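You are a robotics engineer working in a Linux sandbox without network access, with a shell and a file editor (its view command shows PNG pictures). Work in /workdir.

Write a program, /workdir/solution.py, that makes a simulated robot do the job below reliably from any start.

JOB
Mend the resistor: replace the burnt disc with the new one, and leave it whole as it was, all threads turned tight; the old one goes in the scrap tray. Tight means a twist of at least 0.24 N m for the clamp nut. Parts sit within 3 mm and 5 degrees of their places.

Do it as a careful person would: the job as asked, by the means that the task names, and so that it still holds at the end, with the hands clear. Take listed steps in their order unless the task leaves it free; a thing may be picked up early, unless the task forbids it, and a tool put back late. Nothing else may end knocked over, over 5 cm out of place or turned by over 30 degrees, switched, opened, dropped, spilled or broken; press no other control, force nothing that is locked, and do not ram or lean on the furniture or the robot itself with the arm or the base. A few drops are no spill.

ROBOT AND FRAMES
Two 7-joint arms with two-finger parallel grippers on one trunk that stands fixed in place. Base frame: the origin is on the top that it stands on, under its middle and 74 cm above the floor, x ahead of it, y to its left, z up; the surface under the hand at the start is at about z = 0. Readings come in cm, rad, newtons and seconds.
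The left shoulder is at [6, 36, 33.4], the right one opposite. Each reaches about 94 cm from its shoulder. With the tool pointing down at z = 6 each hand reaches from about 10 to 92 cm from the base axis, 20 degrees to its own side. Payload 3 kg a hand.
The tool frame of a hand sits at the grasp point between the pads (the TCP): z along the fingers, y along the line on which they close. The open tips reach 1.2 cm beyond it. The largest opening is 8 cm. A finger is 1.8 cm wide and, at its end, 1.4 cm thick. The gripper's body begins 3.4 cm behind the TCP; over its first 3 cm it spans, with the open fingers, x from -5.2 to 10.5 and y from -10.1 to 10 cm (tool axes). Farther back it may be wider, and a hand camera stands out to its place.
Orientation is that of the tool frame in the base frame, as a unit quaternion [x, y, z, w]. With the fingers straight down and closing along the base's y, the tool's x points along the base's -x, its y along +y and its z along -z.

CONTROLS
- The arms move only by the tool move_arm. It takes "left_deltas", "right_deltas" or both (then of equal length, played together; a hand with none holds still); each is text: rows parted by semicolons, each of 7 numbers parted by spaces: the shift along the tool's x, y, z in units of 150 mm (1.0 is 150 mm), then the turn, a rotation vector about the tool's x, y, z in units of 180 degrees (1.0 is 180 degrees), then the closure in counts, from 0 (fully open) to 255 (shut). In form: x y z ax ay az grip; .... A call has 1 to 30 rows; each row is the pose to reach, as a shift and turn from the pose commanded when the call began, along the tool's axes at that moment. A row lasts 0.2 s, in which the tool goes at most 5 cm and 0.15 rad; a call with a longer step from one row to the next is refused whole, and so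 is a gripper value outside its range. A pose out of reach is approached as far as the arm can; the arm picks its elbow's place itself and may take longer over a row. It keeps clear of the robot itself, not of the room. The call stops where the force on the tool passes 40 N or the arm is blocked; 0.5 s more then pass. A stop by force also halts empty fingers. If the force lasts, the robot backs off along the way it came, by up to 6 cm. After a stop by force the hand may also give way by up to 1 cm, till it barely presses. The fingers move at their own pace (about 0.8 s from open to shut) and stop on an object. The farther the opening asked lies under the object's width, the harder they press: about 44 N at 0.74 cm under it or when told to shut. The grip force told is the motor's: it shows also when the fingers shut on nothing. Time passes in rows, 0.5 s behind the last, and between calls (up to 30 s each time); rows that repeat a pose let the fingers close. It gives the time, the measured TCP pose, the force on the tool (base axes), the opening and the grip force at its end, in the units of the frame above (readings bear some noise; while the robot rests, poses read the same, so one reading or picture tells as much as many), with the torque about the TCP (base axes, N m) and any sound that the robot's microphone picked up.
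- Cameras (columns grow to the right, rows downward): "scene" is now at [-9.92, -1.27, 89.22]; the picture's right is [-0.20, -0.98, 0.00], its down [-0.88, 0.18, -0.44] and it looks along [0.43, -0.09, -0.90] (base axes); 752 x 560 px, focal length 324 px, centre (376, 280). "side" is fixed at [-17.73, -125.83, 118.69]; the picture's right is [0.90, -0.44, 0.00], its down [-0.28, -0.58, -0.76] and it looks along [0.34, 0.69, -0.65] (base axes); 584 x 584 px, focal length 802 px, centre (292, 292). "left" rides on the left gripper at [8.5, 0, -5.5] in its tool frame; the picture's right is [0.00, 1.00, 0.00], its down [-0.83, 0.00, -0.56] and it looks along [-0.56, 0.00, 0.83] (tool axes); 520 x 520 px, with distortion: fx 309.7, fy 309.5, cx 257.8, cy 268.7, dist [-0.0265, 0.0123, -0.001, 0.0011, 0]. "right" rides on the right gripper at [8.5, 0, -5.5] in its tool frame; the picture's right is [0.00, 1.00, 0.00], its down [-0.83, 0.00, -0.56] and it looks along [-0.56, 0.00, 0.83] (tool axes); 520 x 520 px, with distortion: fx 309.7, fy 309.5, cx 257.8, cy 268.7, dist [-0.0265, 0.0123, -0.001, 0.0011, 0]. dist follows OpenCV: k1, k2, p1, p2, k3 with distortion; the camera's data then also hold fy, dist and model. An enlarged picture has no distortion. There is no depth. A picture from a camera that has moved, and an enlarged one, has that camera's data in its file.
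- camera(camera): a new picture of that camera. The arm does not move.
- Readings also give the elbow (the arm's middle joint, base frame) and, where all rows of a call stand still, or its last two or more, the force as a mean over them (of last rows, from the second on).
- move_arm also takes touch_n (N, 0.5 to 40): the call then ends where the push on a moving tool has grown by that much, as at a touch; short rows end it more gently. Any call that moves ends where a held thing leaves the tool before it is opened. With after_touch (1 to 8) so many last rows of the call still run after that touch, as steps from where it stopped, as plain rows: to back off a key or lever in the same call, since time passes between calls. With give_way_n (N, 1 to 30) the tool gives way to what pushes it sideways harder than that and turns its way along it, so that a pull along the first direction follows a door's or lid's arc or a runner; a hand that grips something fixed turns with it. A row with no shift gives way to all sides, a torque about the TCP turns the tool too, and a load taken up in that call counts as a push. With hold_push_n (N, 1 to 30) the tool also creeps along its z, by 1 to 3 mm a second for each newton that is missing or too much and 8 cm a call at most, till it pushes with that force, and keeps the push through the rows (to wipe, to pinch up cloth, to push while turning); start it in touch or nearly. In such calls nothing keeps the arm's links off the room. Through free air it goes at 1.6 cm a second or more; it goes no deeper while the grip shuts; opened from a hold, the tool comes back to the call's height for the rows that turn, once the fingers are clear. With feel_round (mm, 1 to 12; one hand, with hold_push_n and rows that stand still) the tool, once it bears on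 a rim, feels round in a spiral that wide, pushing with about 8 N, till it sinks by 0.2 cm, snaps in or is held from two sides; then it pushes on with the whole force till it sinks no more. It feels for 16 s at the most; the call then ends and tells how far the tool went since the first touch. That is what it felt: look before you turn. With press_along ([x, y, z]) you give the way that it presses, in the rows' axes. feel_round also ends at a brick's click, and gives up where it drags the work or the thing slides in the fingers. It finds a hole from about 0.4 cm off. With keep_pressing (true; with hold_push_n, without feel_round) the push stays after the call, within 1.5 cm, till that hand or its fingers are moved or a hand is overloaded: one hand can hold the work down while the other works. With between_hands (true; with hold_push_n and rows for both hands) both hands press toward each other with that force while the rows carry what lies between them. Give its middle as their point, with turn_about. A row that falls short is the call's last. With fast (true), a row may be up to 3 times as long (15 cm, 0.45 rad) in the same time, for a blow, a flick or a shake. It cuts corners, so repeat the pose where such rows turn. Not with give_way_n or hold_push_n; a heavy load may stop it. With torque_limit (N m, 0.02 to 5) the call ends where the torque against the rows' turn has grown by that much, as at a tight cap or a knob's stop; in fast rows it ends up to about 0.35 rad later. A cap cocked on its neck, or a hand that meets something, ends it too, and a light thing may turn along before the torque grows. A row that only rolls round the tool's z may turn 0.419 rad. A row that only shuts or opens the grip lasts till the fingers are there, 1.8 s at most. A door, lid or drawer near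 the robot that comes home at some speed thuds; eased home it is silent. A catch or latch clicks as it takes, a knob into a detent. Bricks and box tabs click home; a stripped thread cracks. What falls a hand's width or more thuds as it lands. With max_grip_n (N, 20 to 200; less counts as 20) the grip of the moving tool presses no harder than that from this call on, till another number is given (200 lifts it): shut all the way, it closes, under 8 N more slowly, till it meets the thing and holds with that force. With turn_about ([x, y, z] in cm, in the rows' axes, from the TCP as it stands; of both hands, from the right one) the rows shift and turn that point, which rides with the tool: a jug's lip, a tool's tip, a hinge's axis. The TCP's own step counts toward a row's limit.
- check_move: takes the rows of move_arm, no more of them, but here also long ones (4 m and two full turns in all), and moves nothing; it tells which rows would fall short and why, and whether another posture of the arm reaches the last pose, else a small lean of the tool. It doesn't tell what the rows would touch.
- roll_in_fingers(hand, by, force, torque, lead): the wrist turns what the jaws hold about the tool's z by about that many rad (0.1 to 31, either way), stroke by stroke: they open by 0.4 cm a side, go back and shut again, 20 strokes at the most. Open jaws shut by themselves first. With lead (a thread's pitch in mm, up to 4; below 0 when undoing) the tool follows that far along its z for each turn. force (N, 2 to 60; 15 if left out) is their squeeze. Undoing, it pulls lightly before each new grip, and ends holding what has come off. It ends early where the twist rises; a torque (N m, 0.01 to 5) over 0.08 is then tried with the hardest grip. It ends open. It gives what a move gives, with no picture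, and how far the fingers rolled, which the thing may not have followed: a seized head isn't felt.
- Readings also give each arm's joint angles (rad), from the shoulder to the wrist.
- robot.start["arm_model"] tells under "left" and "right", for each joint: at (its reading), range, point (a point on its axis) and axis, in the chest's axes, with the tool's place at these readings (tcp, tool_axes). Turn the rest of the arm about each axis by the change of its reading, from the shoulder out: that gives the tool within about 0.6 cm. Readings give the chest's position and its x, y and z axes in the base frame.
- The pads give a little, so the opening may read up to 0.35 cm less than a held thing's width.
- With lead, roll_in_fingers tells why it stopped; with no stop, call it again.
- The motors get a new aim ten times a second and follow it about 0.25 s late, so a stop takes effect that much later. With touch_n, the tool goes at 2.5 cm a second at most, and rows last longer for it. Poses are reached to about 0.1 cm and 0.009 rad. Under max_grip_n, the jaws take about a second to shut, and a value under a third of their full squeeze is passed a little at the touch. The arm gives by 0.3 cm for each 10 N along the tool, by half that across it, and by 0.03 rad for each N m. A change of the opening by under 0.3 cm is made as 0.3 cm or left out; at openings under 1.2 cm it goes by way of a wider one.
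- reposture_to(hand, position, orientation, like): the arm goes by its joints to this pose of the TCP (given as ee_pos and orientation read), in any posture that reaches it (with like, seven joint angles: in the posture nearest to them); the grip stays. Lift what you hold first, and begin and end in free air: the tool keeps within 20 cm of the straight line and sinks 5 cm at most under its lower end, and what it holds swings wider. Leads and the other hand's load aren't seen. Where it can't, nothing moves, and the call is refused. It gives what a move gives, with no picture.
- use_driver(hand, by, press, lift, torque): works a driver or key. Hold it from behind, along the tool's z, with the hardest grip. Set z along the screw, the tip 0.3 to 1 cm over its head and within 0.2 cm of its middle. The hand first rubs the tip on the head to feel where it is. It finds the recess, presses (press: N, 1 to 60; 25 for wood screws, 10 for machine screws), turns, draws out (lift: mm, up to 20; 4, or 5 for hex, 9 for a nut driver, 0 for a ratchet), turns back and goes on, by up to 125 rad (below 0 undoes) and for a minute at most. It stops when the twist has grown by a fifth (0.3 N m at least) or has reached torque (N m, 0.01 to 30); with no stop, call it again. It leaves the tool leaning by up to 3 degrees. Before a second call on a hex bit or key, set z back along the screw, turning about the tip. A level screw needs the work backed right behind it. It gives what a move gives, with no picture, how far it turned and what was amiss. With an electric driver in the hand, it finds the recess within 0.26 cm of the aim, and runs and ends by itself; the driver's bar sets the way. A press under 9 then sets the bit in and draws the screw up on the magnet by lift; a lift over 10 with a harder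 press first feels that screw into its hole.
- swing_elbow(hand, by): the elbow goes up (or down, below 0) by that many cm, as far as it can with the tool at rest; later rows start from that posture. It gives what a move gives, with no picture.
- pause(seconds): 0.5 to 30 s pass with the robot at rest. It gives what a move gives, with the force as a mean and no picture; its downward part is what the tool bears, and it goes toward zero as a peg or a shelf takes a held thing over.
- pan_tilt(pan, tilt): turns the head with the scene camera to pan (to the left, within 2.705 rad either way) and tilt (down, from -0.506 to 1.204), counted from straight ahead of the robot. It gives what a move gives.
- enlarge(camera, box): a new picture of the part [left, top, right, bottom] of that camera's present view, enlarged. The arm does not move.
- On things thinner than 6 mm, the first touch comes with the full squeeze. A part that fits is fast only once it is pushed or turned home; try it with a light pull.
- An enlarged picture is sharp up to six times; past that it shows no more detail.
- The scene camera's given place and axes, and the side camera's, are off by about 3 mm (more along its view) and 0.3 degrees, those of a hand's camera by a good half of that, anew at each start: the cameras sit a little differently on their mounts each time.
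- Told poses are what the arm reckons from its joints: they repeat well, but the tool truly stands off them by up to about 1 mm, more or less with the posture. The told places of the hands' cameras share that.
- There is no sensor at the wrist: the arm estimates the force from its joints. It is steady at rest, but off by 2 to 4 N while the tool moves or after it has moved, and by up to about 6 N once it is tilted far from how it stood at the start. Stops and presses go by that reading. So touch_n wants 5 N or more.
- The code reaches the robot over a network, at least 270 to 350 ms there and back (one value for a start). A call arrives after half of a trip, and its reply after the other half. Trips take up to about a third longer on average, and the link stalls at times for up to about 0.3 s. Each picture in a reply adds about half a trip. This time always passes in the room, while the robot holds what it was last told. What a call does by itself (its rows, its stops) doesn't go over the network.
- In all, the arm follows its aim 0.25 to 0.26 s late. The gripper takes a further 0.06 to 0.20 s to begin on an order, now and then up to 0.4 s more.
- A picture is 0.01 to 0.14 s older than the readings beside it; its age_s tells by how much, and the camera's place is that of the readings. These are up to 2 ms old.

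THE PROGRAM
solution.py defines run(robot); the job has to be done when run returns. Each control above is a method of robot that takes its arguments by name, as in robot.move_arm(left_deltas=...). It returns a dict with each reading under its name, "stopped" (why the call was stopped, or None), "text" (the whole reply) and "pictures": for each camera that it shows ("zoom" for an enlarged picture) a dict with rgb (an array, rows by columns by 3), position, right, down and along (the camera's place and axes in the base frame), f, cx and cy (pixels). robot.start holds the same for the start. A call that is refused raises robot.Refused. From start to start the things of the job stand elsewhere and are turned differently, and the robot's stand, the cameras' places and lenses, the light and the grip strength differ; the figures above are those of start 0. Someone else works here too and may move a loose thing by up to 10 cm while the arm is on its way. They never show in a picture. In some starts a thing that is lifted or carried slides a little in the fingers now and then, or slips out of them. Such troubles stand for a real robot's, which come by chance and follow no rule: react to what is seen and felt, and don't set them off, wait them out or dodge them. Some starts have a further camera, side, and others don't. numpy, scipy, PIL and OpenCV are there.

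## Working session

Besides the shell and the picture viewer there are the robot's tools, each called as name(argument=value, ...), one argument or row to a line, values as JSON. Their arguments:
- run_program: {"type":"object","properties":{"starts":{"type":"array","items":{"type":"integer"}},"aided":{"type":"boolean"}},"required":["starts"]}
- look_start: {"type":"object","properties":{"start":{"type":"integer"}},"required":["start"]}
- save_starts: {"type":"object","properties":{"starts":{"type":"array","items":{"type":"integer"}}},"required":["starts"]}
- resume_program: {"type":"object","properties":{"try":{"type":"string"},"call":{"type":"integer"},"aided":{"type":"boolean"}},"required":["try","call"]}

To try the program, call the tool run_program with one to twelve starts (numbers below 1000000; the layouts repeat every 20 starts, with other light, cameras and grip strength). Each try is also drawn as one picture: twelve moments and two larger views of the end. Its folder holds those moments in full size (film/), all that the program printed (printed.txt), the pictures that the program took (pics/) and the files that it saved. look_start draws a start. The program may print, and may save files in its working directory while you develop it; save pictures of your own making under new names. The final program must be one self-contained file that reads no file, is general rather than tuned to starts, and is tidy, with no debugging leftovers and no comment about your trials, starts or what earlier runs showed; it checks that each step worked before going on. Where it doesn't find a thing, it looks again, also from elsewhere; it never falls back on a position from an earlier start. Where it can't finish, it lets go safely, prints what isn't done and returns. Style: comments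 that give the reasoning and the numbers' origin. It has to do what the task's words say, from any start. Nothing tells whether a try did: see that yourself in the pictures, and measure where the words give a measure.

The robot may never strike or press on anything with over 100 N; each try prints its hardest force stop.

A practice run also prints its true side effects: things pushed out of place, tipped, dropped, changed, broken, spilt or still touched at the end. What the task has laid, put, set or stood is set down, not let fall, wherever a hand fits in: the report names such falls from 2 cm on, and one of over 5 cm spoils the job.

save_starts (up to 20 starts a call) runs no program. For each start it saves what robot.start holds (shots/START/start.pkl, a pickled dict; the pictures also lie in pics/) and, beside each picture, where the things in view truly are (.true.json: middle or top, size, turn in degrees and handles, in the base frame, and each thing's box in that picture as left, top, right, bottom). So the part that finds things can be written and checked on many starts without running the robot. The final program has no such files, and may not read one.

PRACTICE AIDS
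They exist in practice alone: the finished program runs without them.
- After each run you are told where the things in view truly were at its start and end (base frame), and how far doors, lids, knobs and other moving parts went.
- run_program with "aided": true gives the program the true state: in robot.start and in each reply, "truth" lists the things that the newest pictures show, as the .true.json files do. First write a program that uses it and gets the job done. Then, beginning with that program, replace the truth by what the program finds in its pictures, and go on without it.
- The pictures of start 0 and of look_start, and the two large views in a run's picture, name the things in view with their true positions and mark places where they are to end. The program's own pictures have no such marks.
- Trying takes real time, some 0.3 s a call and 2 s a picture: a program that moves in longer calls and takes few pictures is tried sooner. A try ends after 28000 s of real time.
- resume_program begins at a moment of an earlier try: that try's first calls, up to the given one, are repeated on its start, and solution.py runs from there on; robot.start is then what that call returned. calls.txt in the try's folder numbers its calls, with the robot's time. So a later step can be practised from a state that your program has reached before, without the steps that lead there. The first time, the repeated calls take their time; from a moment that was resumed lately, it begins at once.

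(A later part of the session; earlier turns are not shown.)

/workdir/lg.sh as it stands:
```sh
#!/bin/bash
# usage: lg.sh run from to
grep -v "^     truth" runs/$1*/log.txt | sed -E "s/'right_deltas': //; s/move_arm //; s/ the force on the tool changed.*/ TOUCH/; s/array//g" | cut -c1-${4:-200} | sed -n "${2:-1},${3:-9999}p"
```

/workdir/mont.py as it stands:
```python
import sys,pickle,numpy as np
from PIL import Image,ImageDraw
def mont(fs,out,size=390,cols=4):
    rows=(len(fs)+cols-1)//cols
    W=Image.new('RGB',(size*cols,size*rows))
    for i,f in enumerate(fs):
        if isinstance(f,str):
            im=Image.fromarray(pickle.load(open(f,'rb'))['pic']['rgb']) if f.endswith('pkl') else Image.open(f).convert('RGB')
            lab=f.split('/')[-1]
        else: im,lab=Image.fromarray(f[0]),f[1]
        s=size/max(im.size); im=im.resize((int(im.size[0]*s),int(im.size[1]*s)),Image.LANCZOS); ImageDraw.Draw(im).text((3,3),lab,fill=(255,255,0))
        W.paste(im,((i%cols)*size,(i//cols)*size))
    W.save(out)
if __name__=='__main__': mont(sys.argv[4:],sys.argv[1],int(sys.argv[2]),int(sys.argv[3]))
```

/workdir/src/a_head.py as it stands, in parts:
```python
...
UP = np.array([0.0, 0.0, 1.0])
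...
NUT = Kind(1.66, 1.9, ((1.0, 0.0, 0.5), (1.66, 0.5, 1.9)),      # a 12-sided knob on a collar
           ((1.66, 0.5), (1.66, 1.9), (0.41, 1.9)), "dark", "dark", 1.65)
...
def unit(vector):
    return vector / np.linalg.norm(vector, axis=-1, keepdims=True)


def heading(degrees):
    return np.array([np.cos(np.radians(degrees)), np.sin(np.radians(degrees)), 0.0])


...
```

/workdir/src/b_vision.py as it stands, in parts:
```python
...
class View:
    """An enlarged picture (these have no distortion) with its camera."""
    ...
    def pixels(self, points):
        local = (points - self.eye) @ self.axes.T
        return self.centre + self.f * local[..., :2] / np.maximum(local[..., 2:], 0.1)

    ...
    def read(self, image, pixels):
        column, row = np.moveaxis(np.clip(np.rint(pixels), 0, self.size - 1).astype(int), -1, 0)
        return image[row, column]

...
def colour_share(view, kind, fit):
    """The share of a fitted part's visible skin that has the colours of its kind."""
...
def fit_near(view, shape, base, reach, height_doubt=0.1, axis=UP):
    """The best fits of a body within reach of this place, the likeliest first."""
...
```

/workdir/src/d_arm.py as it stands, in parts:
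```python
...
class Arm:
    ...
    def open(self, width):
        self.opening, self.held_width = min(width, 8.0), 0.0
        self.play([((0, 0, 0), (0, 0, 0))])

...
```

run_program(
  starts=[0,1,2,6],
  aided=true,
)

```text
start 0: the program ran to its end; ended at 343 s after 162 calls; force stops 0; side effects: none; picture: runs/017_start0/film.png
truly, at the start (base frame, cm): blue disc middle [31.0, -5.5, 6.1], turned -90.0 degrees; cooling fin middle [31.0, -5.5, 7.9], turned -90.0 degrees; new disc middle [33.5, 28.3, 1.5], turned 18.0 degrees; cooling fin middle [31.0, -5.5, 11.5], turned -90.0 degrees; blue disc middle [31.0, -5.5, 13.3], turned -90.0 degrees; brass pressure plate middle [31.0, -5.5, 15.0], turned -90.0 degrees; clamp nut middle [31.0, -5.5, 16.5], turned -90.0 degrees; burnt disc middle [31.0, -5.5, 9.7], turned -90.0 degrees; pulse scrap top [33.0, -34.5, 0.4], turned -90.0 degrees; leaflet middle [58.9, -15.3, 13.3], turned -86.0 degrees; scrap tray middle [33.0, -34.5, 1.5], turned -90.0 degrees
truly, at the end (base frame, cm): blue disc middle [31.0, -5.5, 6.1], turned -90.0 degrees; cooling fin middle [31.0, -5.5, 7.9], turned -90.0 degrees; new disc middle [30.9, -5.5, 9.7], turned 18.0 degrees; cooling fin middle [31.0, -5.5, 11.5], turned -150.0 degrees; blue disc middle [30.9, -5.5, 13.3], turned 105.0 degrees; brass pressure plate middle [31.0, -5.5, 15.0], turned -92.0 degrees; clamp nut middle [37.1, 12.5, 1.0], turned 155.0 degrees; burnt disc middle [32.9, -34.6, 1.5], turned -121.0 degrees; pulse scrap top [33.0, -34.5, 0.4], turned -90.0 degrees; spares dish middle [33.5, 28.3, 0.8], turned -72.0 degrees; resistor foot middle [31.0, -5.5, 8.5], turned -90.0 degrees; leaflet middle [58.9, -15.3, 13.3],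 turned -86.0 degrees
#10 t=24 bring clamp nut -> mat
#51 t=131 bring pressure plate -> mat
#64 t=160 bring top disc -> mat
#75 t=188 bring upper fin -> mat
#88 t=214 bring burnt disc -> tray
#100 t=236 bring new disc -> rod
#115 t=264 bring upper fin -> rod
#129 t=286 bring top disc -> rod
#144 t=312 bring pressure plate -> rod
#159 t=334 bring clamp nut -> rod
Not done: the clamp nut was not found.
end #162 t=342

start 1: the program ran to its end; ended at 130 s after 50 calls; force stops 0; side effects: none; picture: runs/017_start1/film.png
truly, at the start (base frame, cm): blue disc middle [31.0, -10.5, 6.1], turned -90.0 degrees; cooling fin middle [31.0, -10.5, 7.9], turned -90.0 degrees; new disc middle [20.8, 7.2, 1.5], turned -10.0 degrees; cooling fin middle [31.0, -10.5, 11.5], turned -90.0 degrees; blue disc middle [31.0, -10.5, 13.3], turned -90.0 degrees; brass pressure plate middle [31.0, -10.5, 15.0], turned -90.0 degrees; clamp nut middle [31.0, -10.5, 16.5], turned -90.0 degrees; burnt disc middle [31.0, -10.5, 9.7], turned -90.0 degrees; pulse scrap top [33.0, -39.5, 0.4], turned -90.0 degrees; leaflet middle [54.8, -6.7, 13.3], turned -91.0 degrees; scrap tray middle [33.0, -39.5, 1.5], turned -90.0 degrees
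truly, at the end (base frame, cm): blue disc middle [31.0, -10.5, 6.1], turned -90.0 degrees; cooling fin middle [31.0, -10.5, 7.9], turned -90.0 degrees; new disc middle [20.8, 7.2, 1.5], turned -10.0 degrees; cooling fin middle [31.0, -10.5, 11.5], turned -90.0 degrees; blue disc middle [31.0, -10.5, 13.3], turned -90.0 degrees; brass pressure plate middle [31.0, -10.5, 15.0], turned -92.0 degrees; clamp nut middle [37.1, 16.5, 1.0], turned 30.0 degrees; burnt disc middle [31.0, -10.5, 9.7], turned -90.0 degrees; pulse scrap top [33.0, -39.5, 0.4], turned -90.0 degrees; spares dish middle [20.8, 7.2, 0.8], turned -100.0 degrees; resistor foot middle [31.0, -10.5, 8.5], turned -90.0 degrees; leaflet middle [54.8, -6.7, 13.3], turned -91.0 degrees
#10 t=23 bring clamp nut -> mat
Not done: the clamp nut was not found.
end #50 t=129

start 2: the program ran to its end; ended at 125 s after 50 calls; force stops 0; side effects: none; picture: runs/017_start2/film.png
truly, at the start (base frame, cm): blue disc middle [26.0, -5.5, 6.1], turned -90.0 degrees; cooling fin middle [26.0, -5.5, 7.9], turned -90.0 degrees; new disc middle [19.2, 22.8, 1.5], turned 30.0 degrees; cooling fin middle [26.0, -5.5, 11.5], turned -90.0 degrees; blue disc middle [26.0, -5.5, 13.3], turned -90.0 degrees; brass pressure plate middle [26.0, -5.5, 15.0], turned -90.0 degrees; clamp nut middle [26.0, -5.5, 16.5], turned -90.0 degrees; burnt disc middle [26.0, -5.5, 9.7], turned -90.0 degrees; pulse scrap top [28.0, -34.5, 0.4], turned -90.0 degrees; leaflet middle [52.5, -15.7, 13.3], turned -76.0 degrees; scrap tray middle [28.0, -34.5, 1.5], turned -90.0 degrees
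truly, at the end (base frame, cm): blue disc middle [26.0, -5.5, 6.1], turned -89.0 degrees; cooling fin middle [26.0, -5.5, 7.9], turned -89.0 degrees; new disc middle [19.2, 22.8, 1.5], turned 30.0 degrees; cooling fin middle [26.0, -5.5, 11.5], turned -89.0 degrees; blue disc middle [26.0, -5.5, 13.3], turned -89.0 degrees; brass pressure plate middle [26.0, -5.5, 15.0], turned -89.0 degrees; clamp nut middle [35.0, 15.5, 1.0], turned 53.0 degrees; burnt disc middle [26.0, -5.5, 9.7], turned -89.0 degrees; pulse scrap top [28.0, -34.5, 0.4], turned -90.0 degrees; spares dish middle [19.2, 22.8, 0.8], turned -60.0 degrees; resistor foot middle [26.0, -5.5, 8.5], turned -89.0 degrees; leaflet middle [52.5, -15.7, 13.3], turned -76.0 degrees
#10 t=24 bring clamp nut -> mat
Not done: the clamp nut was not found.
end #50 t=125

start 6: the program ran to its end; ended at 128 s after 51 calls; force stops 0; side effects: none; picture: runs/017_start6/film.png
truly, at the start (base frame, cm): blue disc middle [31.0, 4.5, 6.1], turned -90.0 degrees; cooling fin middle [31.0, 4.5, 7.9], turned -90.0 degrees; new disc middle [42.2, 25.6, 1.5], turned 34.0 degrees; cooling fin middle [31.0, 4.5, 11.5], turned -90.0 degrees; blue disc middle [31.0, 4.5, 13.3], turned -90.0 degrees; brass pressure plate middle [31.0, 4.5, 15.0], turned -90.0 degrees; clamp nut middle [31.0, 4.5, 16.5], turned -90.0 degrees; burnt disc middle [31.0, 4.5, 9.7], turned -90.0 degrees; pulse scrap top [33.0, -24.5, 0.4], turned -90.0 degrees; leaflet middle [55.5, -7.3, 13.3], turned -97.0 degrees; spares dish middle [42.2, 25.6, 0.8], turned -56.0 degrees
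truly, at the end (base frame, cm): blue disc middle [31.0, 4.5, 6.1], turned -90.0 degrees; cooling fin middle [31.0, 4.5, 7.9], turned -90.0 degrees; new disc middle [42.2, 25.6, 1.5], turned 34.0 degrees; cooling fin middle [31.0, 4.5, 11.5], turned -90.0 degrees; blue disc middle [31.0, 4.5, 13.3], turned -90.0 degrees; brass pressure plate middle [31.0, 4.5, 15.0], turned -90.0 degrees; clamp nut middle [25.1, 19.6, 1.0], turned -168.0 degrees; burnt disc middle [31.0, 4.5, 9.7], turned -90.0 degrees; pulse scrap top [33.0, -24.5, 0.4], turned -90.0 degrees; resistor foot middle [31.0, 4.5, 8.5], turned -90.0 degrees; spares dish middle [42.2, 25.6, 0.8], turned -56.0 degrees; leaflet middle [55.5, -7.3, 13.3], turned -97.0 degrees
#10 t=25 bring clamp nut -> mat
Not done: the clamp nut was not found.
end #51 t=127
```

```bash
cd /workdir && for k in 0 1 2 6; do ./lg.sh 017_start$k | tail -7 | cut -c1-170; done; python3 mont.py /tmp/m.png 480 4 runs/017_start0/p161.pkl runs/017_start0/p162.pkl runs/017_start1/p050.pkl runs/017_start2/p050.pkl runs/017_start6/p051.pkl 2>&1 | tail -1; ls runs/017_start0/*.pkl | tail -3
```

```text
pick_up(clamp nut)
  #160 339.9 {'23 rows'} p[36.19, 9.76, 22.5] F[-0.1, 0.3, -0.4] Tz 0.19 w5.2 j[ 0.38  0.16  0.62  2.19 -0.14  0.81  1.  ]  
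  #161 342.4 {'8 rows'} p[37.16, 12.4, 8.67] F[-0.6, 1.9, 0.5] Tz 0.02 w5.2 j[ 0.53  0.53  0.45  2.11 -0.4   0.59  1.71]  
sight(clamp nut, [37.15 12.42  0.01], 2.0)
  #162 enlarge {'camera': 'right', 'box': [176, 180, 340, 345]}
     fits [([37.117, 12.421, 0.001], np.float64(0.96)), ([36.51, 12.757, 0.0], np.float64(0.29))]
search(clamp nut)
  #47 126.3 {'8 rows', 'touch_n': 6.0} p[37.12, 16.46, 1.63] F[-0.8, -0.5, 0.5] Tz 0.01 w3.18 j[ 0.82  0.72  0.21  1.94 -0.29  0.51 -2.42] stopped in row 8 (right hand): 
  #48 127.5 {'1 rows'} p[37.11, 16.46, 1.62] F[-0.8, -0.3, -0.1] Tz 0.01 w4.48 j[ 0.82  0.72  0.21  1.94 -0.29  0.51 -2.42]  
  #49 128.9 {'2 rows'} p[37.08, 16.53, 8.71] F[-0.5, -0.7, 0.3] Tz 0.05 w4.48 j[ 0.76  0.56  0.28  1.98 -0.25  0.62 -2.46]  
sight(clamp nut, [37.07 16.5   1.65], 1.5)
  #50 enlarge {'camera': 'right', 'box': [187, 192, 331, 336]}
     fits [([37.161, 16.502, -0.002], np.float64(0.97)), ([37.723, 16.853, -0.002], np.float64(0.37))]
search(clamp nut)
  #47 122.1 {'8 rows', 'touch_n': 6.0} p[35.1, 15.53, 1.75] F[1.3, 0.1, 2.2] Tz -0.03 w3.18 j[ 1.06  0.66  0.    2.02  0.    0.46 -3.06] stopped in row 7 (right hand): TO
  #48 123.4 {'1 rows'} p[35.07, 15.44, 1.73] F[2.5, -0.7, 1.3] Tz -0.04 w4.5 j[ 1.06  0.66  0.    2.02  0.    0.45 -3.06]  
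  #49 124.6 {'2 rows'} p[34.97, 15.47, 8.67] F[0.7, -0.1, 0.9] Tz 0.11 w4.5 j[ 1.04  0.5   0.02  2.07 -0.02  0.57 -3.05]  
sight(clamp nut, [35.04 15.49  1.65], 1.5)
  #50 enlarge {'camera': 'right', 'box': [187, 191, 331, 335]}
     fits [([35.095, 15.446, 0.012], np.float64(0.87)), ([35.518, 16.008, -0.001], np.float64(0.71))]
search(clamp nut)
  #48 124.8 {'8 rows', 'touch_n': 6.0} p[25.05, 19.57, 1.59] F[-1.5, -1.0, 4.1] Tz 0.02 w3.18 j[ 0.9   0.7   0.32  2.02 -0.45  0.49  1.33] stopped in row 8 (right hand): 
  #49 126.1 {'1 rows'} p[25.05, 19.57, 1.59] F[-1.2, 0.5, 1.0] Tz 0.01 w4.48 j[ 0.9   0.7   0.32  2.02 -0.45  0.49  1.33]  
  #50 127.4 {'2 rows'} p[24.95, 19.46, 8.7] F[-1.5, -1.4, 0.9] Tz -0.19 w4.48 j[ 0.84  0.54  0.4   2.07 -0.36  0.61  1.27]  
sight(clamp nut, [24.98 19.53  1.65], 1.5)
  #51 enlarge {'camera': 'right', 'box': [188, 191, 332, 335]}
     fits [([25.083, 19.573, 0.008], np.float64(0.91)), ([24.361, 19.474, -0.001], np.float64(0.22))]
search(clamp nut)
FileNotFoundError: [Errno 2] No such file or directory: 'runs/017_start0/p161.pkl'
runs/017_start0/p152.pkl
runs/017_start0/p159.pkl
runs/017_start0/p162.pkl
```

```bash
cd /workdir && ./lg.sh 017_start0 | awk '/bring\(new disc/{f=1} f' | cut -c1-175
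```

```text
bring(new disc, rod)
pick_up(new disc)
  #101 242.2 {'21 rows'} p[34.04, 29.03, 9.14] F[2.1, 1.2, -1.4] Tz 0.27 w6.42 j[0.92 1.11 0.2  0.97 0.34 1.48 0.85]  
sight(new disc, [34.  29.   0.4], 2.0)
  #102 enlarge {'camera': 'right', 'box': [172, 264, 344, 436]}
     fits [([33.505, 28.31, 0.393], np.float64(0.98)), ([33.616, 28.326, 0.393], np.float64(0.52))]
   sight -> [33.51 28.31  0.39]
close_on(new disc, Pose(point=([33.51, 28.31,  2.29]), yaw=np.float64(4.714455660326578), lean=37.0))
  #103 244.0 {'1 rows'} p[33.57, 28.24, 4.74] F[0.3, 0.5, -0.9] Tz 0.16 w6.42 j[0.92 1.13 0.2  1.04 0.34 1.38 0.82]  
  #104 245.9 {'1 rows', 'touch_n': 6.0} p[33.46, 28.32, 2.26] F[1.5, 0.0, -0.7] Tz 0.15 w6.42 j[0.92 1.19 0.2  1.01 0.34 1.36 0.81]  
  #105 247.8 {'1 rows'} p[33.46, 28.32, 2.28] F[1.4, -0.2, -0.5] Tz 0.16 w4.24 j[0.92 1.18 0.2  1.01 0.34 1.36 0.81]  
   close_on -> True
   pick_up -> True
mount(new disc)
pose_at_rod(new disc, 8.6)
   pose_at_rod -> Pose(point=([30.96, -5.49, 10.5 ]), yaw=np.float64(4.714455660326578), lean=37.0)
  #106 251.8 {'14 rows'} p[35.96, -5.08, 22.55] F[1.1, 0.1, -2.6] Tz 0.13 w4.24 j[0.59 0.12 0.07 2.2  0.33 1.4  0.42]  
measure_grip(new disc)
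  #107 enlarge {'camera': 'right', 'box': [151, 287, 365, 501]}
     fits [([36.013, -5.08, 20.682], np.float64(0.98)), ([35.976, -5.089, 20.769], np.float64(0.98))]
     refine [35.975, -5.088, 20.676] [0.018, 0.001, 1.0] 0.96
   measure_grip -> (([-1.17, -0.  ,  1.46]), np.float64(37.12486874024994))
measure_rod()
fit_stack(1.0)
  #108 enlarge {'camera': 'right', 'box': [201, 209, 315, 323]}
     fits [([30.947, -5.528, -0.005], np.float64(0.99)), ([30.346, -5.548, 0.0], np.float64(0.33))]
   -> Fit(base=([30.95, -5.53, -0.01]), axis=([0., 0., 1.]), share=np.float64(0.9925373134328358))
     refine [30.982, -5.514, -0.0] [0.0, 0.0, 1.0] 0.96
   rod [30.982, -5.514, 0.0]
  #109 254.3 {'2 rows'} p[31.02, -5.5, 21.45] F[1.2, -0.2, -1.5] Tz 0.26 w4.24 j[0.61 0.03 0.1  2.35 0.37 1.33 0.44]  
  #110 255.3 {'1 rows'} p[30.95, -5.56, 19.4] F[1.5, 0.9, -1.0] Tz 0.36 w4.24 j[0.61 0.07 0.1  2.37 0.38 1.28 0.42]  
  #111 256.4 {'1 rows'} p[30.91, -5.5, 19.34] F[1.2, 0.9, -2.2] Tz 0.32 w4.24 j[0.62 0.07 0.11 2.36 0.37 1.28 0.42]  
  #112 261.2 {'2 rows', 'touch_n': 8.0} p[30.95, -5.48, 10.48] F[0.9, 0.3, -1.6] Tz 0.25 w4.24 j[0.62 0.27 0.12 2.38 0.4  1.07 0.36] stopped in row 2 (right hand): TOUCH
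  #113 262.7 {'1 rows'} p[30.95, -5.49, 10.47] F[1.0, 0.3, -1.4] Tz 0.21 w5.64 j[0.62 0.26 0.12 2.38 0.4  1.06 0.36]  
  #114 264.2 {'3 rows'} p[30.94, -5.49, 22.51] F[1.8, 0.5, -1.9] Tz 0.15 w5.64 j[0.59 0.   0.12 2.35 0.38 1.35 0.45]  
measure_rod()
fit_stack(1.0)
  #115 enlarge {'camera': 'right', 'box': [194, 271, 320, 397]}
     fits [([30.957, -5.522, 0.0], np.float64(0.94)), ([30.349, -5.564, 0.001], np.float64(0.23))]
   -> Fit(base=([30.96, -5.52,  0.  ]), axis=([0., 0., 1.]), share=np.float64(0.9376693766937669))
     refine [30.993, -5.536, -0.0] [0.0, 0.0, 1.0] 0.95
   rod [30.993, -5.536, 0.0]
bring(upper fin, rod)
pick_up(upper fin)
  #116 267.9 {'11 rows'} p[18.83, 3.54, 8.69] F[0.5, 0.4, -0.6] Tz 0.19 w7.44 j[0.84 0.42 0.34 2.22 0.07 1.15 0.27]  
sight(upper fin, [18.99  3.53 -0.06], 2.0)
  #117 enlarge {'camera': 'right', 'box': [161, 257, 348, 445]}
     fits [([18.979, 3.527, -0.052], np.float64(0.97)), ([18.574, 3.548, -0.001], np.float64(0.2))]
   sight -> [18.98  3.53 -0.05]
close_on(upper fin, Pose(point=([18.98,  3.53,  1.6 ]), yaw=np.float64(49.63381868627167), lean=37.0))
  #118 269.8 {'2 rows'} p[19.02, 3.42, 3.3] F[1.3, -0.2, 0.2] Tz 0.22 w7.44 j[0.89 0.55 0.28 2.2  0.05 1.04 0.28]  
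  #119 271.4 {'1 rows', 'touch_n': 6.0} p[18.99, 3.6, 1.57] F[0.0, 0.4, -0.6] Tz 0.31 w7.44 j[0.89 0.59 0.28 2.18 0.03 1.   0.28]  
  #120 273.4 {'1 rows'} p[18.98, 3.6, 1.57] F[-0.2, 0.6, -0.7] Tz 0.3 w5.24 j[0.89 0.59 0.28 2.18 0.03 1.   0.28]  
   close_on -> True
   pick_up -> True
mount(upper fin)
pose_at_rod(upper fin, 10.8)
   pose_at_rod -> Pose(point=([30.99, -5.54, 12.45]), yaw=np.float64(49.63381868627167), lean=37.0)
  #121 276.4 {'10 rows'} p[34.21, -1.84, 22.5] F[1.5, 2.1, -1.6] Tz 0.27 w5.24 j[ 0.67  0.22  0.22  2.04 -0.03  1.53  0.05]  
measure_grip(upper fin)
  #122 enlarge {'camera': 'right', 'box': [137, 271, 379, 514]}
     fits [([34.141, -1.844, 20.902], np.float64(0.98)), ([34.144, -1.84, 20.887], np.float64(0.98))]
     refine [34.139, -1.846, 20.9] [0.005, 0.006, 1.0] 0.98
   measure_grip -> (([-0.93,  0.06,  1.3 ]), np.float64(37.105469815149135))
measure_rod()
fit_stack(1.0)
  #123 enlarge {'camera': 'right', 'box': [197, 203, 322, 328]}
     fits [([30.932, -5.485, -0.001], np.float64(0.93)), ([31.391, -5.549, 0.0], np.float64(0.24))]
   -> Fit(base=([30.93, -5.49, -0.  ]), axis=([0., 0., 1.]), share=np.float64(0.9265175718849841))
     refine [30.991, -5.482, -0.0] [0.0, 0.0, 1.0] 0.97
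   rod [30.991, -5.482, 0.0]
  #124 279.2 {'2 rows'} p[31.06, -5.45, 21.2] F[0.3, 1.2, -1.8] Tz 0.19 w5.24 j[ 0.65  0.12  0.23  2.23 -0.01  1.45  0.03]  
  #125 280.3 {'1 rows'} p[31.03, -5.48, 19.09] F[1.6, 1.3, -1.1] Tz 0.15 w5.24 j[ 0.66  0.15  0.23  2.25 -0.02  1.39  0.04]  
  #126 283.8 {'2 rows', 'touch_n': 8.0} p[31.06, -5.45, 12.39] F[0.6, 0.1, -2.6] Tz 0.21 w5.24 j[ 0.66  0.29  0.22  2.27 -0.04  1.24  0.06]  
  #127 285.0 {'1 rows'} p[31.07, -5.45, 12.39] F[0.6, 0.1, -2.0] Tz 0.2 w6.64 j[ 0.66  0.29  0.22  2.27 -0.04  1.24  0.05]  
  #128 286.4 {'3 rows'} p[31.02, -5.41, 22.54] F[1.0, 0.7, -2.2] Tz 0.28 w6.64 j[ 0.64  0.09  0.24  2.22 -0.01  1.48  0.03]  
measure_rod()
fit_stack(1.0)
  #129 enlarge {'camera': 'right', 'box': [190, 269, 325, 404]}
     fits [([31.008, -5.544, -0.01], np.float64(0.95)), ([30.5, -5.434, 0.0], np.float64(0.3))]
   -> Fit(base=([31.01, -5.54, -0.01]), axis=([0., 0., 1.]), share=np.float64(0.9541284403669725))
     refine [30.991, -5.504, -0.0] [0.0, 0.0, 1.0] 0.82
   rod [30.991, -5.504, 0.0]
bring(top disc, rod)
pick_up(top disc)
  #130 292.2 {'21 rows'} p[46.04, 12.53, 9.13] F[-0.3, 1.9, -0.5] Tz 0.21 w6.34 j[ 0.58  0.61  0.32  1.9  -0.3   0.68 -1.89]  
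sight(top disc, [45.99 12.48  0.02], 2.0)
  #131 enlarge {'camera': 'right', 'box': [167, 170, 350, 352]}
     fits [([45.972, 12.492, 0.006], np.float64(0.94)), ([45.802, 12.443, -0.002], np.float64(0.4))]
   sight -> [45.97 12.49  0.01]
close_on(top disc, Pose(point=([45.97, 12.49,  2.16]), yaw=np.float64(169.66594852048385), lean=0.0))
  #132 294.0 {'1 rows'} p[45.96, 12.5, 4.75] F[0.7, 1.1, 0.4] Tz 0.04 w6.34 j[ 0.59  0.7   0.3   1.88 -0.33  0.61 -1.87]  
  #133 295.8 {'1 rows', 'touch_n': 6.0} p[45.9, 12.49, 2.02] F[0.0, 0.4, -0.4] Tz 0.01 w6.34 j[ 0.61  0.76  0.27  1.86 -0.36  0.56 -1.85]  
  #134 297.8 {'1 rows'} p[45.94, 12.49, 2.03] F[-1.0, 1.0, 0.2] Tz 0.08 w4.32 j[ 0.61  0.76  0.27  1.86 -0.36  0.56 -1.85]  
   close_on -> True
   pick_up -> True
mount(top disc)
pose_at_rod(top disc, 12.2)
   pose_at_rod -> Pose(point=([30.99, -5.5 , 14.35]), yaw=np.float64(169.66594852048385), lean=0.0)
  #135 301.2 {'12 rows'} p[28.98, -5.13, 22.54] F[-0.4, 0.4, -1.4] Tz 0.06 w4.32 j[ 0.52 -0.35  0.43  2.72  0.21  0.76 -2.18]  
measure_grip(top disc)
  #136 enlarge {'camera': 'right', 'box': [151, 268, 364, 481]}
     fits [([29.073, -5.088, 20.536], np.float64(0.99)), ([29.085, -5.091, 20.543], np.float64(0.98))]
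     refine [29.083, -5.088, 20.539] [-0.006, 0.001, 1.0] 1.0
   measure_grip -> (([ 0.09, -0.06,  2.  ]), np.float64(-0.10340775121241949))
measure_rod()
fit_stack(1.0)
  #137 enlarge {'camera': 'right', 'box': [178, 118, 337, 277]}
     fits [([30.962, -5.532, -0.015], np.float64(0.98)), ([30.49, -5.513, -0.0], np.float64(0.22))]
   -> Fit(base=([30.96, -5.53, -0.01]), axis=([0., 0., 1.]), share=np.float64(0.975))
     refine [30.958, -5.478, 0.0] [0.0, 0.0, 1.0] 0.94
   rod [30.958, -5.478, 0.0]
  #138 303.6 {'1 rows'} p[30.86, -5.54, 21.61] F[-0.1, 0.8, -1.6] Tz 0.11 w4.32 j[ 0.5  -0.3   0.41  2.71  0.18  0.72 -2.21]  
  #139 304.7 {'1 rows'} p[30.83, -5.48, 19.49] F[0.7, 1.4, -0.7] Tz 0.03 w4.32 j[ 0.49 -0.24  0.42  2.72  0.17  0.65 -2.2 ]  
  #140 305.9 {'1 rows'} p[30.89, -5.5, 19.56] F[0.1, 0.3, -0.7] Tz 0.09 w4.32 j[ 0.49 -0.25  0.42  2.72  0.16  0.65 -2.2 ]  
  #141 309.3 {'2 rows', 'touch_n': 8.0} p[30.89, -5.51, 14.24] F[0.9, -1.4, -0.3] Tz 0.14 w4.32 j[ 0.46 -0.08  0.44  2.75  0.09  0.47 -2.13] stopped in row 2 (right hand): TOU
  #142 310.5 {'1 rows'} p[30.89, -5.51, 14.24] F[0.8, -1.5, -0.3] Tz 0.16 w5.62 j[ 0.46 -0.08  0.44  2.75  0.09  0.47 -2.13]  
  #143 311.9 {'2 rows'} p[30.83, -5.51, 22.47] F[0.8, 0.2, 0.4] Tz 0.14 w5.62 j[ 0.51 -0.32  0.4   2.7   0.19  0.75 -2.21]  
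measure_rod()
fit_stack(1.0)
  #144 enlarge {'camera': 'right', 'box': [174, 163, 341, 330]}
     fits [([30.913, -5.539, 0.005], np.float64(0.93)), ([31.466, -5.788, -0.001], np.float64(0.29))]
   -> Fit(base=([30.91, -5.54,  0.01]), axis=([0., 0., 1.]), share=np.float64(0.9326530612244898))
     refine [30.963, -5.501, 0.0] [0.0, 0.0, 1.0] 0.85
   rod [30.963, -5.501, 0.0]
bring(pressure plate, rod)
pick_up(pressure plate)
  #145 315.5 {'10 rows'} p[27.88, 15.47, 8.49] F[0.1, 0.7, 0.1] Tz 0.2 w6.02 j[ 0.7   0.49  0.45  2.17 -0.4   0.56 -1.52]  
sight(pressure plate, [27.94 15.46  0.04], 2.0)
  #146 enlarge {'camera': 'right', 'box': [170, 172, 346, 348]}
     fits [([27.947, 15.479, 0.036], np.float64(0.99)), ([27.27, 15.46, 0.0], np.float64(0.17))]
   sight -> [27.95 15.48  0.04]
close_on(pressure plate, Pose(point=([27.95, 15.48,  1.49]), yaw=np.float64(169.6999104799753), lean=0.0))
  #147 317.5 {'2 rows'} p[27.96, 15.49, 3.02] F[0.5, 0.5, -0.9] Tz 0.15 w6.02 j[ 0.75  0.62  0.38  2.13 -0.49  0.47 -1.46]  
  #148 318.9 {'1 rows', 'touch_n': 6.0} p[28.04, 15.47, 1.49] F[0.0, 0.6, 0.0] Tz 0.26 w6.02 j[ 0.77  0.66  0.35  2.11 -0.51  0.45 -1.44]  
  #149 320.9 {'1 rows'} p[28.02, 15.46, 1.51] F[-0.1, 0.5, 0.2] Tz 0.26 w3.88 j[ 0.77  0.66  0.35  2.12 -0.51  0.45 -1.44]  
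   close_on -> True
   pick_up -> True
mount(pressure plate)
pose_at_rod(pressure plate, 14.4)
   pose_at_rod -> Pose(point=([30.96, -5.5 , 15.85]), yaw=np.float64(169.6999104799753), lean=0.0)
  #150 324.1 {'11 rows'} p[29.01, -5.15, 22.42] F[-0.5, 1.8, -0.9] Tz 0.09 w3.88 j[ 0.51 -0.35  0.45  2.72  0.22  0.75 -2.19]  
measure_grip(pressure plate)
  #151 enlarge {'camera': 'right', 'box': [156, 277, 360, 481]}
     fits [([28.949, -5.139, 20.993], np.float64(1.0)), ([28.946, -5.139, 20.99], np.float64(1.0))]
     refine [28.955, -5.141, 20.997] [-0.002, 0.0, 1.0] 1.0
   measure_grip -> (([-0.06, -0.  ,  1.43]), np.float64(0.010424766702255794))
measure_rod()
fit_stack(1.0)
  #152 enlarge {'camera': 'right', 'box': [168, 127, 346, 305]}
     fits [([30.935, -5.549, 0.004], np.float64(0.9)), ([31.577, -5.827, 0.001], np.float64(0.28))]
   -> Fit(base=([30.93, -5.55,  0.  ]), axis=([0., 0., 1.]), share=np.float64(0.9016736401673641))
     refine [30.961, -5.513, 0.0] [0.0, 0.0, 1.0] 0.85
   rod [30.961, -5.513, 0.0]
  #153 326.6 {'1 rows'} p[31.02, -5.52, 21.07] F[-1.6, 0.2, -1.6] Tz 0.0 w3.88 j[ 0.48 -0.29  0.43  2.71  0.19  0.69 -2.22]  
  #154 327.6 {'1 rows'} p[31.01, -5.57, 18.91] F[0.4, 0.5, -1.8] Tz 0.21 w3.88 j[ 0.47 -0.23  0.44  2.72  0.16  0.63 -2.19]  
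  #155 328.6 {'1 rows'} p[31.0, -5.52, 18.88] F[0.3, 0.4, -1.9] Tz 0.24 w3.88 j[ 0.47 -0.23  0.44  2.72  0.16  0.63 -2.19]  
  #156 331.1 {'1 rows', 'touch_n': 8.0} p[31.05, -5.53, 15.89] F[-0.4, 2.4, -0.4] Tz 0.13 w3.88 j[ 0.45 -0.13  0.46  2.74  0.11  0.53 -2.16] stopped in row 1 (right hand): TOU
  #157 332.4 {'1 rows'} p[31.05, -5.53, 15.88] F[-0.4, 2.1, -0.2] Tz 0.12 w5.2 j[ 0.45 -0.13  0.46  2.74  0.11  0.53 -2.16]  
  #158 333.6 {'2 rows'} p[30.99, -5.59, 22.5] F[-0.8, 2.4, -0.3] Tz 0.12 w5.2 j[ 0.49 -0.32  0.41  2.7   0.19  0.75 -2.22]  
measure_rod()
fit_stack(1.0)
  #159 enlarge {'camera': 'right', 'box': [169, 173, 345, 349]}
     fits [([30.95, -5.518, -0.0], np.float64(0.88)), ([30.37, -5.555, 0.0], np.float64(0.33))]
   -> Fit(base=([30.95, -5.52, -0.  ]), axis=([0., 0., 1.]), share=np.float64(0.8754646840148699))
     refine [30.969, -5.481, 0.0] [0.0, 0.0, 1.0] 0.79
   rod [30.969, -5.481, 0.0]
bring(clamp nut, rod)
pick_up(clamp nut)
  #160 339.9 {'23 rows'} p[36.19, 9.76, 22.5] F[-0.1, 0.3, -0.4] Tz 0.19 w5.2 j[ 0.38  0.16  0.62  2.19 -0.14  0.81  1.  ]  
  #161 342.4 {'8 rows'} p[37.16, 12.4, 8.67] F[-0.6, 1.9, 0.5] Tz 0.02 w5.2 j[ 0.53  0.53  0.45  2.11 -0.4   0.59  1.71]  
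sight(clamp nut, [37.15 12.42  0.01], 2.0)
  #162 enlarge {'camera': 'right', 'box': [176, 180, 340, 345]}
     fits [([37.117, 12.421, 0.001], np.float64(0.96)), ([36.51, 12.757, 0.0], np.float64(0.29))]
search(clamp nut)
```

```bash
cd /workdir && python3 mont.py /tmp/m.png 450 4 runs/017_start0/p162.pkl runs/017_start1/p050.pkl runs/017_start2/p050.pkl runs/017_start6/p051.pkl runs/017_start0/p107.pkl runs/017_start0/p108.pkl runs/017_start0/p136.pkl runs/017_start0/p152.pkl; cat > /tmp/c.py <<'EOF'
import sys; sys.path.insert(0,'/workdir')
import pickle, numpy as np
exec(open('/workdir/src/a_head.py').read()+open('/workdir/src/b_vision.py').read())
for f,b in (("017_start0/p162",[37.117, 12.421, 0]),("017_start1/p050",[37.16, 16.5, 0]),("017_start2/p050",[35.095, 15.446, 0.012]),("017_start6/p051",[25.083, 19.573, 0.008])):
    v=View(pickle.load(open(f'/workdir/runs/{f}.pkl','rb'))['pic'])
    fit=fit_near(v,(NUT.drums,NUT.rings),np.array(b,float),0.6)[0]
    c=np.array([heading(a) for a in range(0,360,10)])
    face=v.read(v.rgb,v.pixels(fit.base+0.7*1.66*c+1.9*UP))
    side=1.66*c+1.3*UP; side=side[np.sum(unit(v.eye-fit.base-side)*c,1)>0.2]
    s=v.read(v.rgb,v.pixels(fit.base+side))
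    print(f,colour_share(v,NUT,fit),np.percentile(face,[10,50,90],axis=0).round().tolist(),np.percentile(s,[10,50,90],axis=0).round().tolist())
EOF
python3 /tmp/c.py
```

```text
017_start0/p162 0.5833333333333334 [[38.0, 38.0, 37.0], [42.0, 42.0, 41.0], [44.0, 45.0, 44.0]] [[22.0, 28.0, 24.0], [26.0, 32.0, 28.0], [37.0, 44.0, 40.0]]
017_start1/p050 0.2727272727272727 [[42.0, 42.0, 40.0], [44.0, 44.0, 42.0], [46.0, 46.0, 44.0]] [[19.0, 26.0, 23.0], [27.0, 33.0, 29.0], [37.0, 46.0, 40.0]]
017_start2/p050 0.5833333333333334 [[44.0, 42.0, 41.0], [47.0, 47.0, 46.0], [53.0, 53.0, 51.0]] [[22.0, 28.0, 22.0], [28.0, 34.0, 29.0], [36.0, 45.0, 40.0]]
017_start6/p051 0.6666666666666666 [[37.0, 35.0, 34.0], [40.0, 37.0, 37.0], [41.0, 39.0, 38.0]] [[21.0, 27.0, 22.0], [25.0, 30.0, 26.0], [36.0, 43.0, 37.0]]
```

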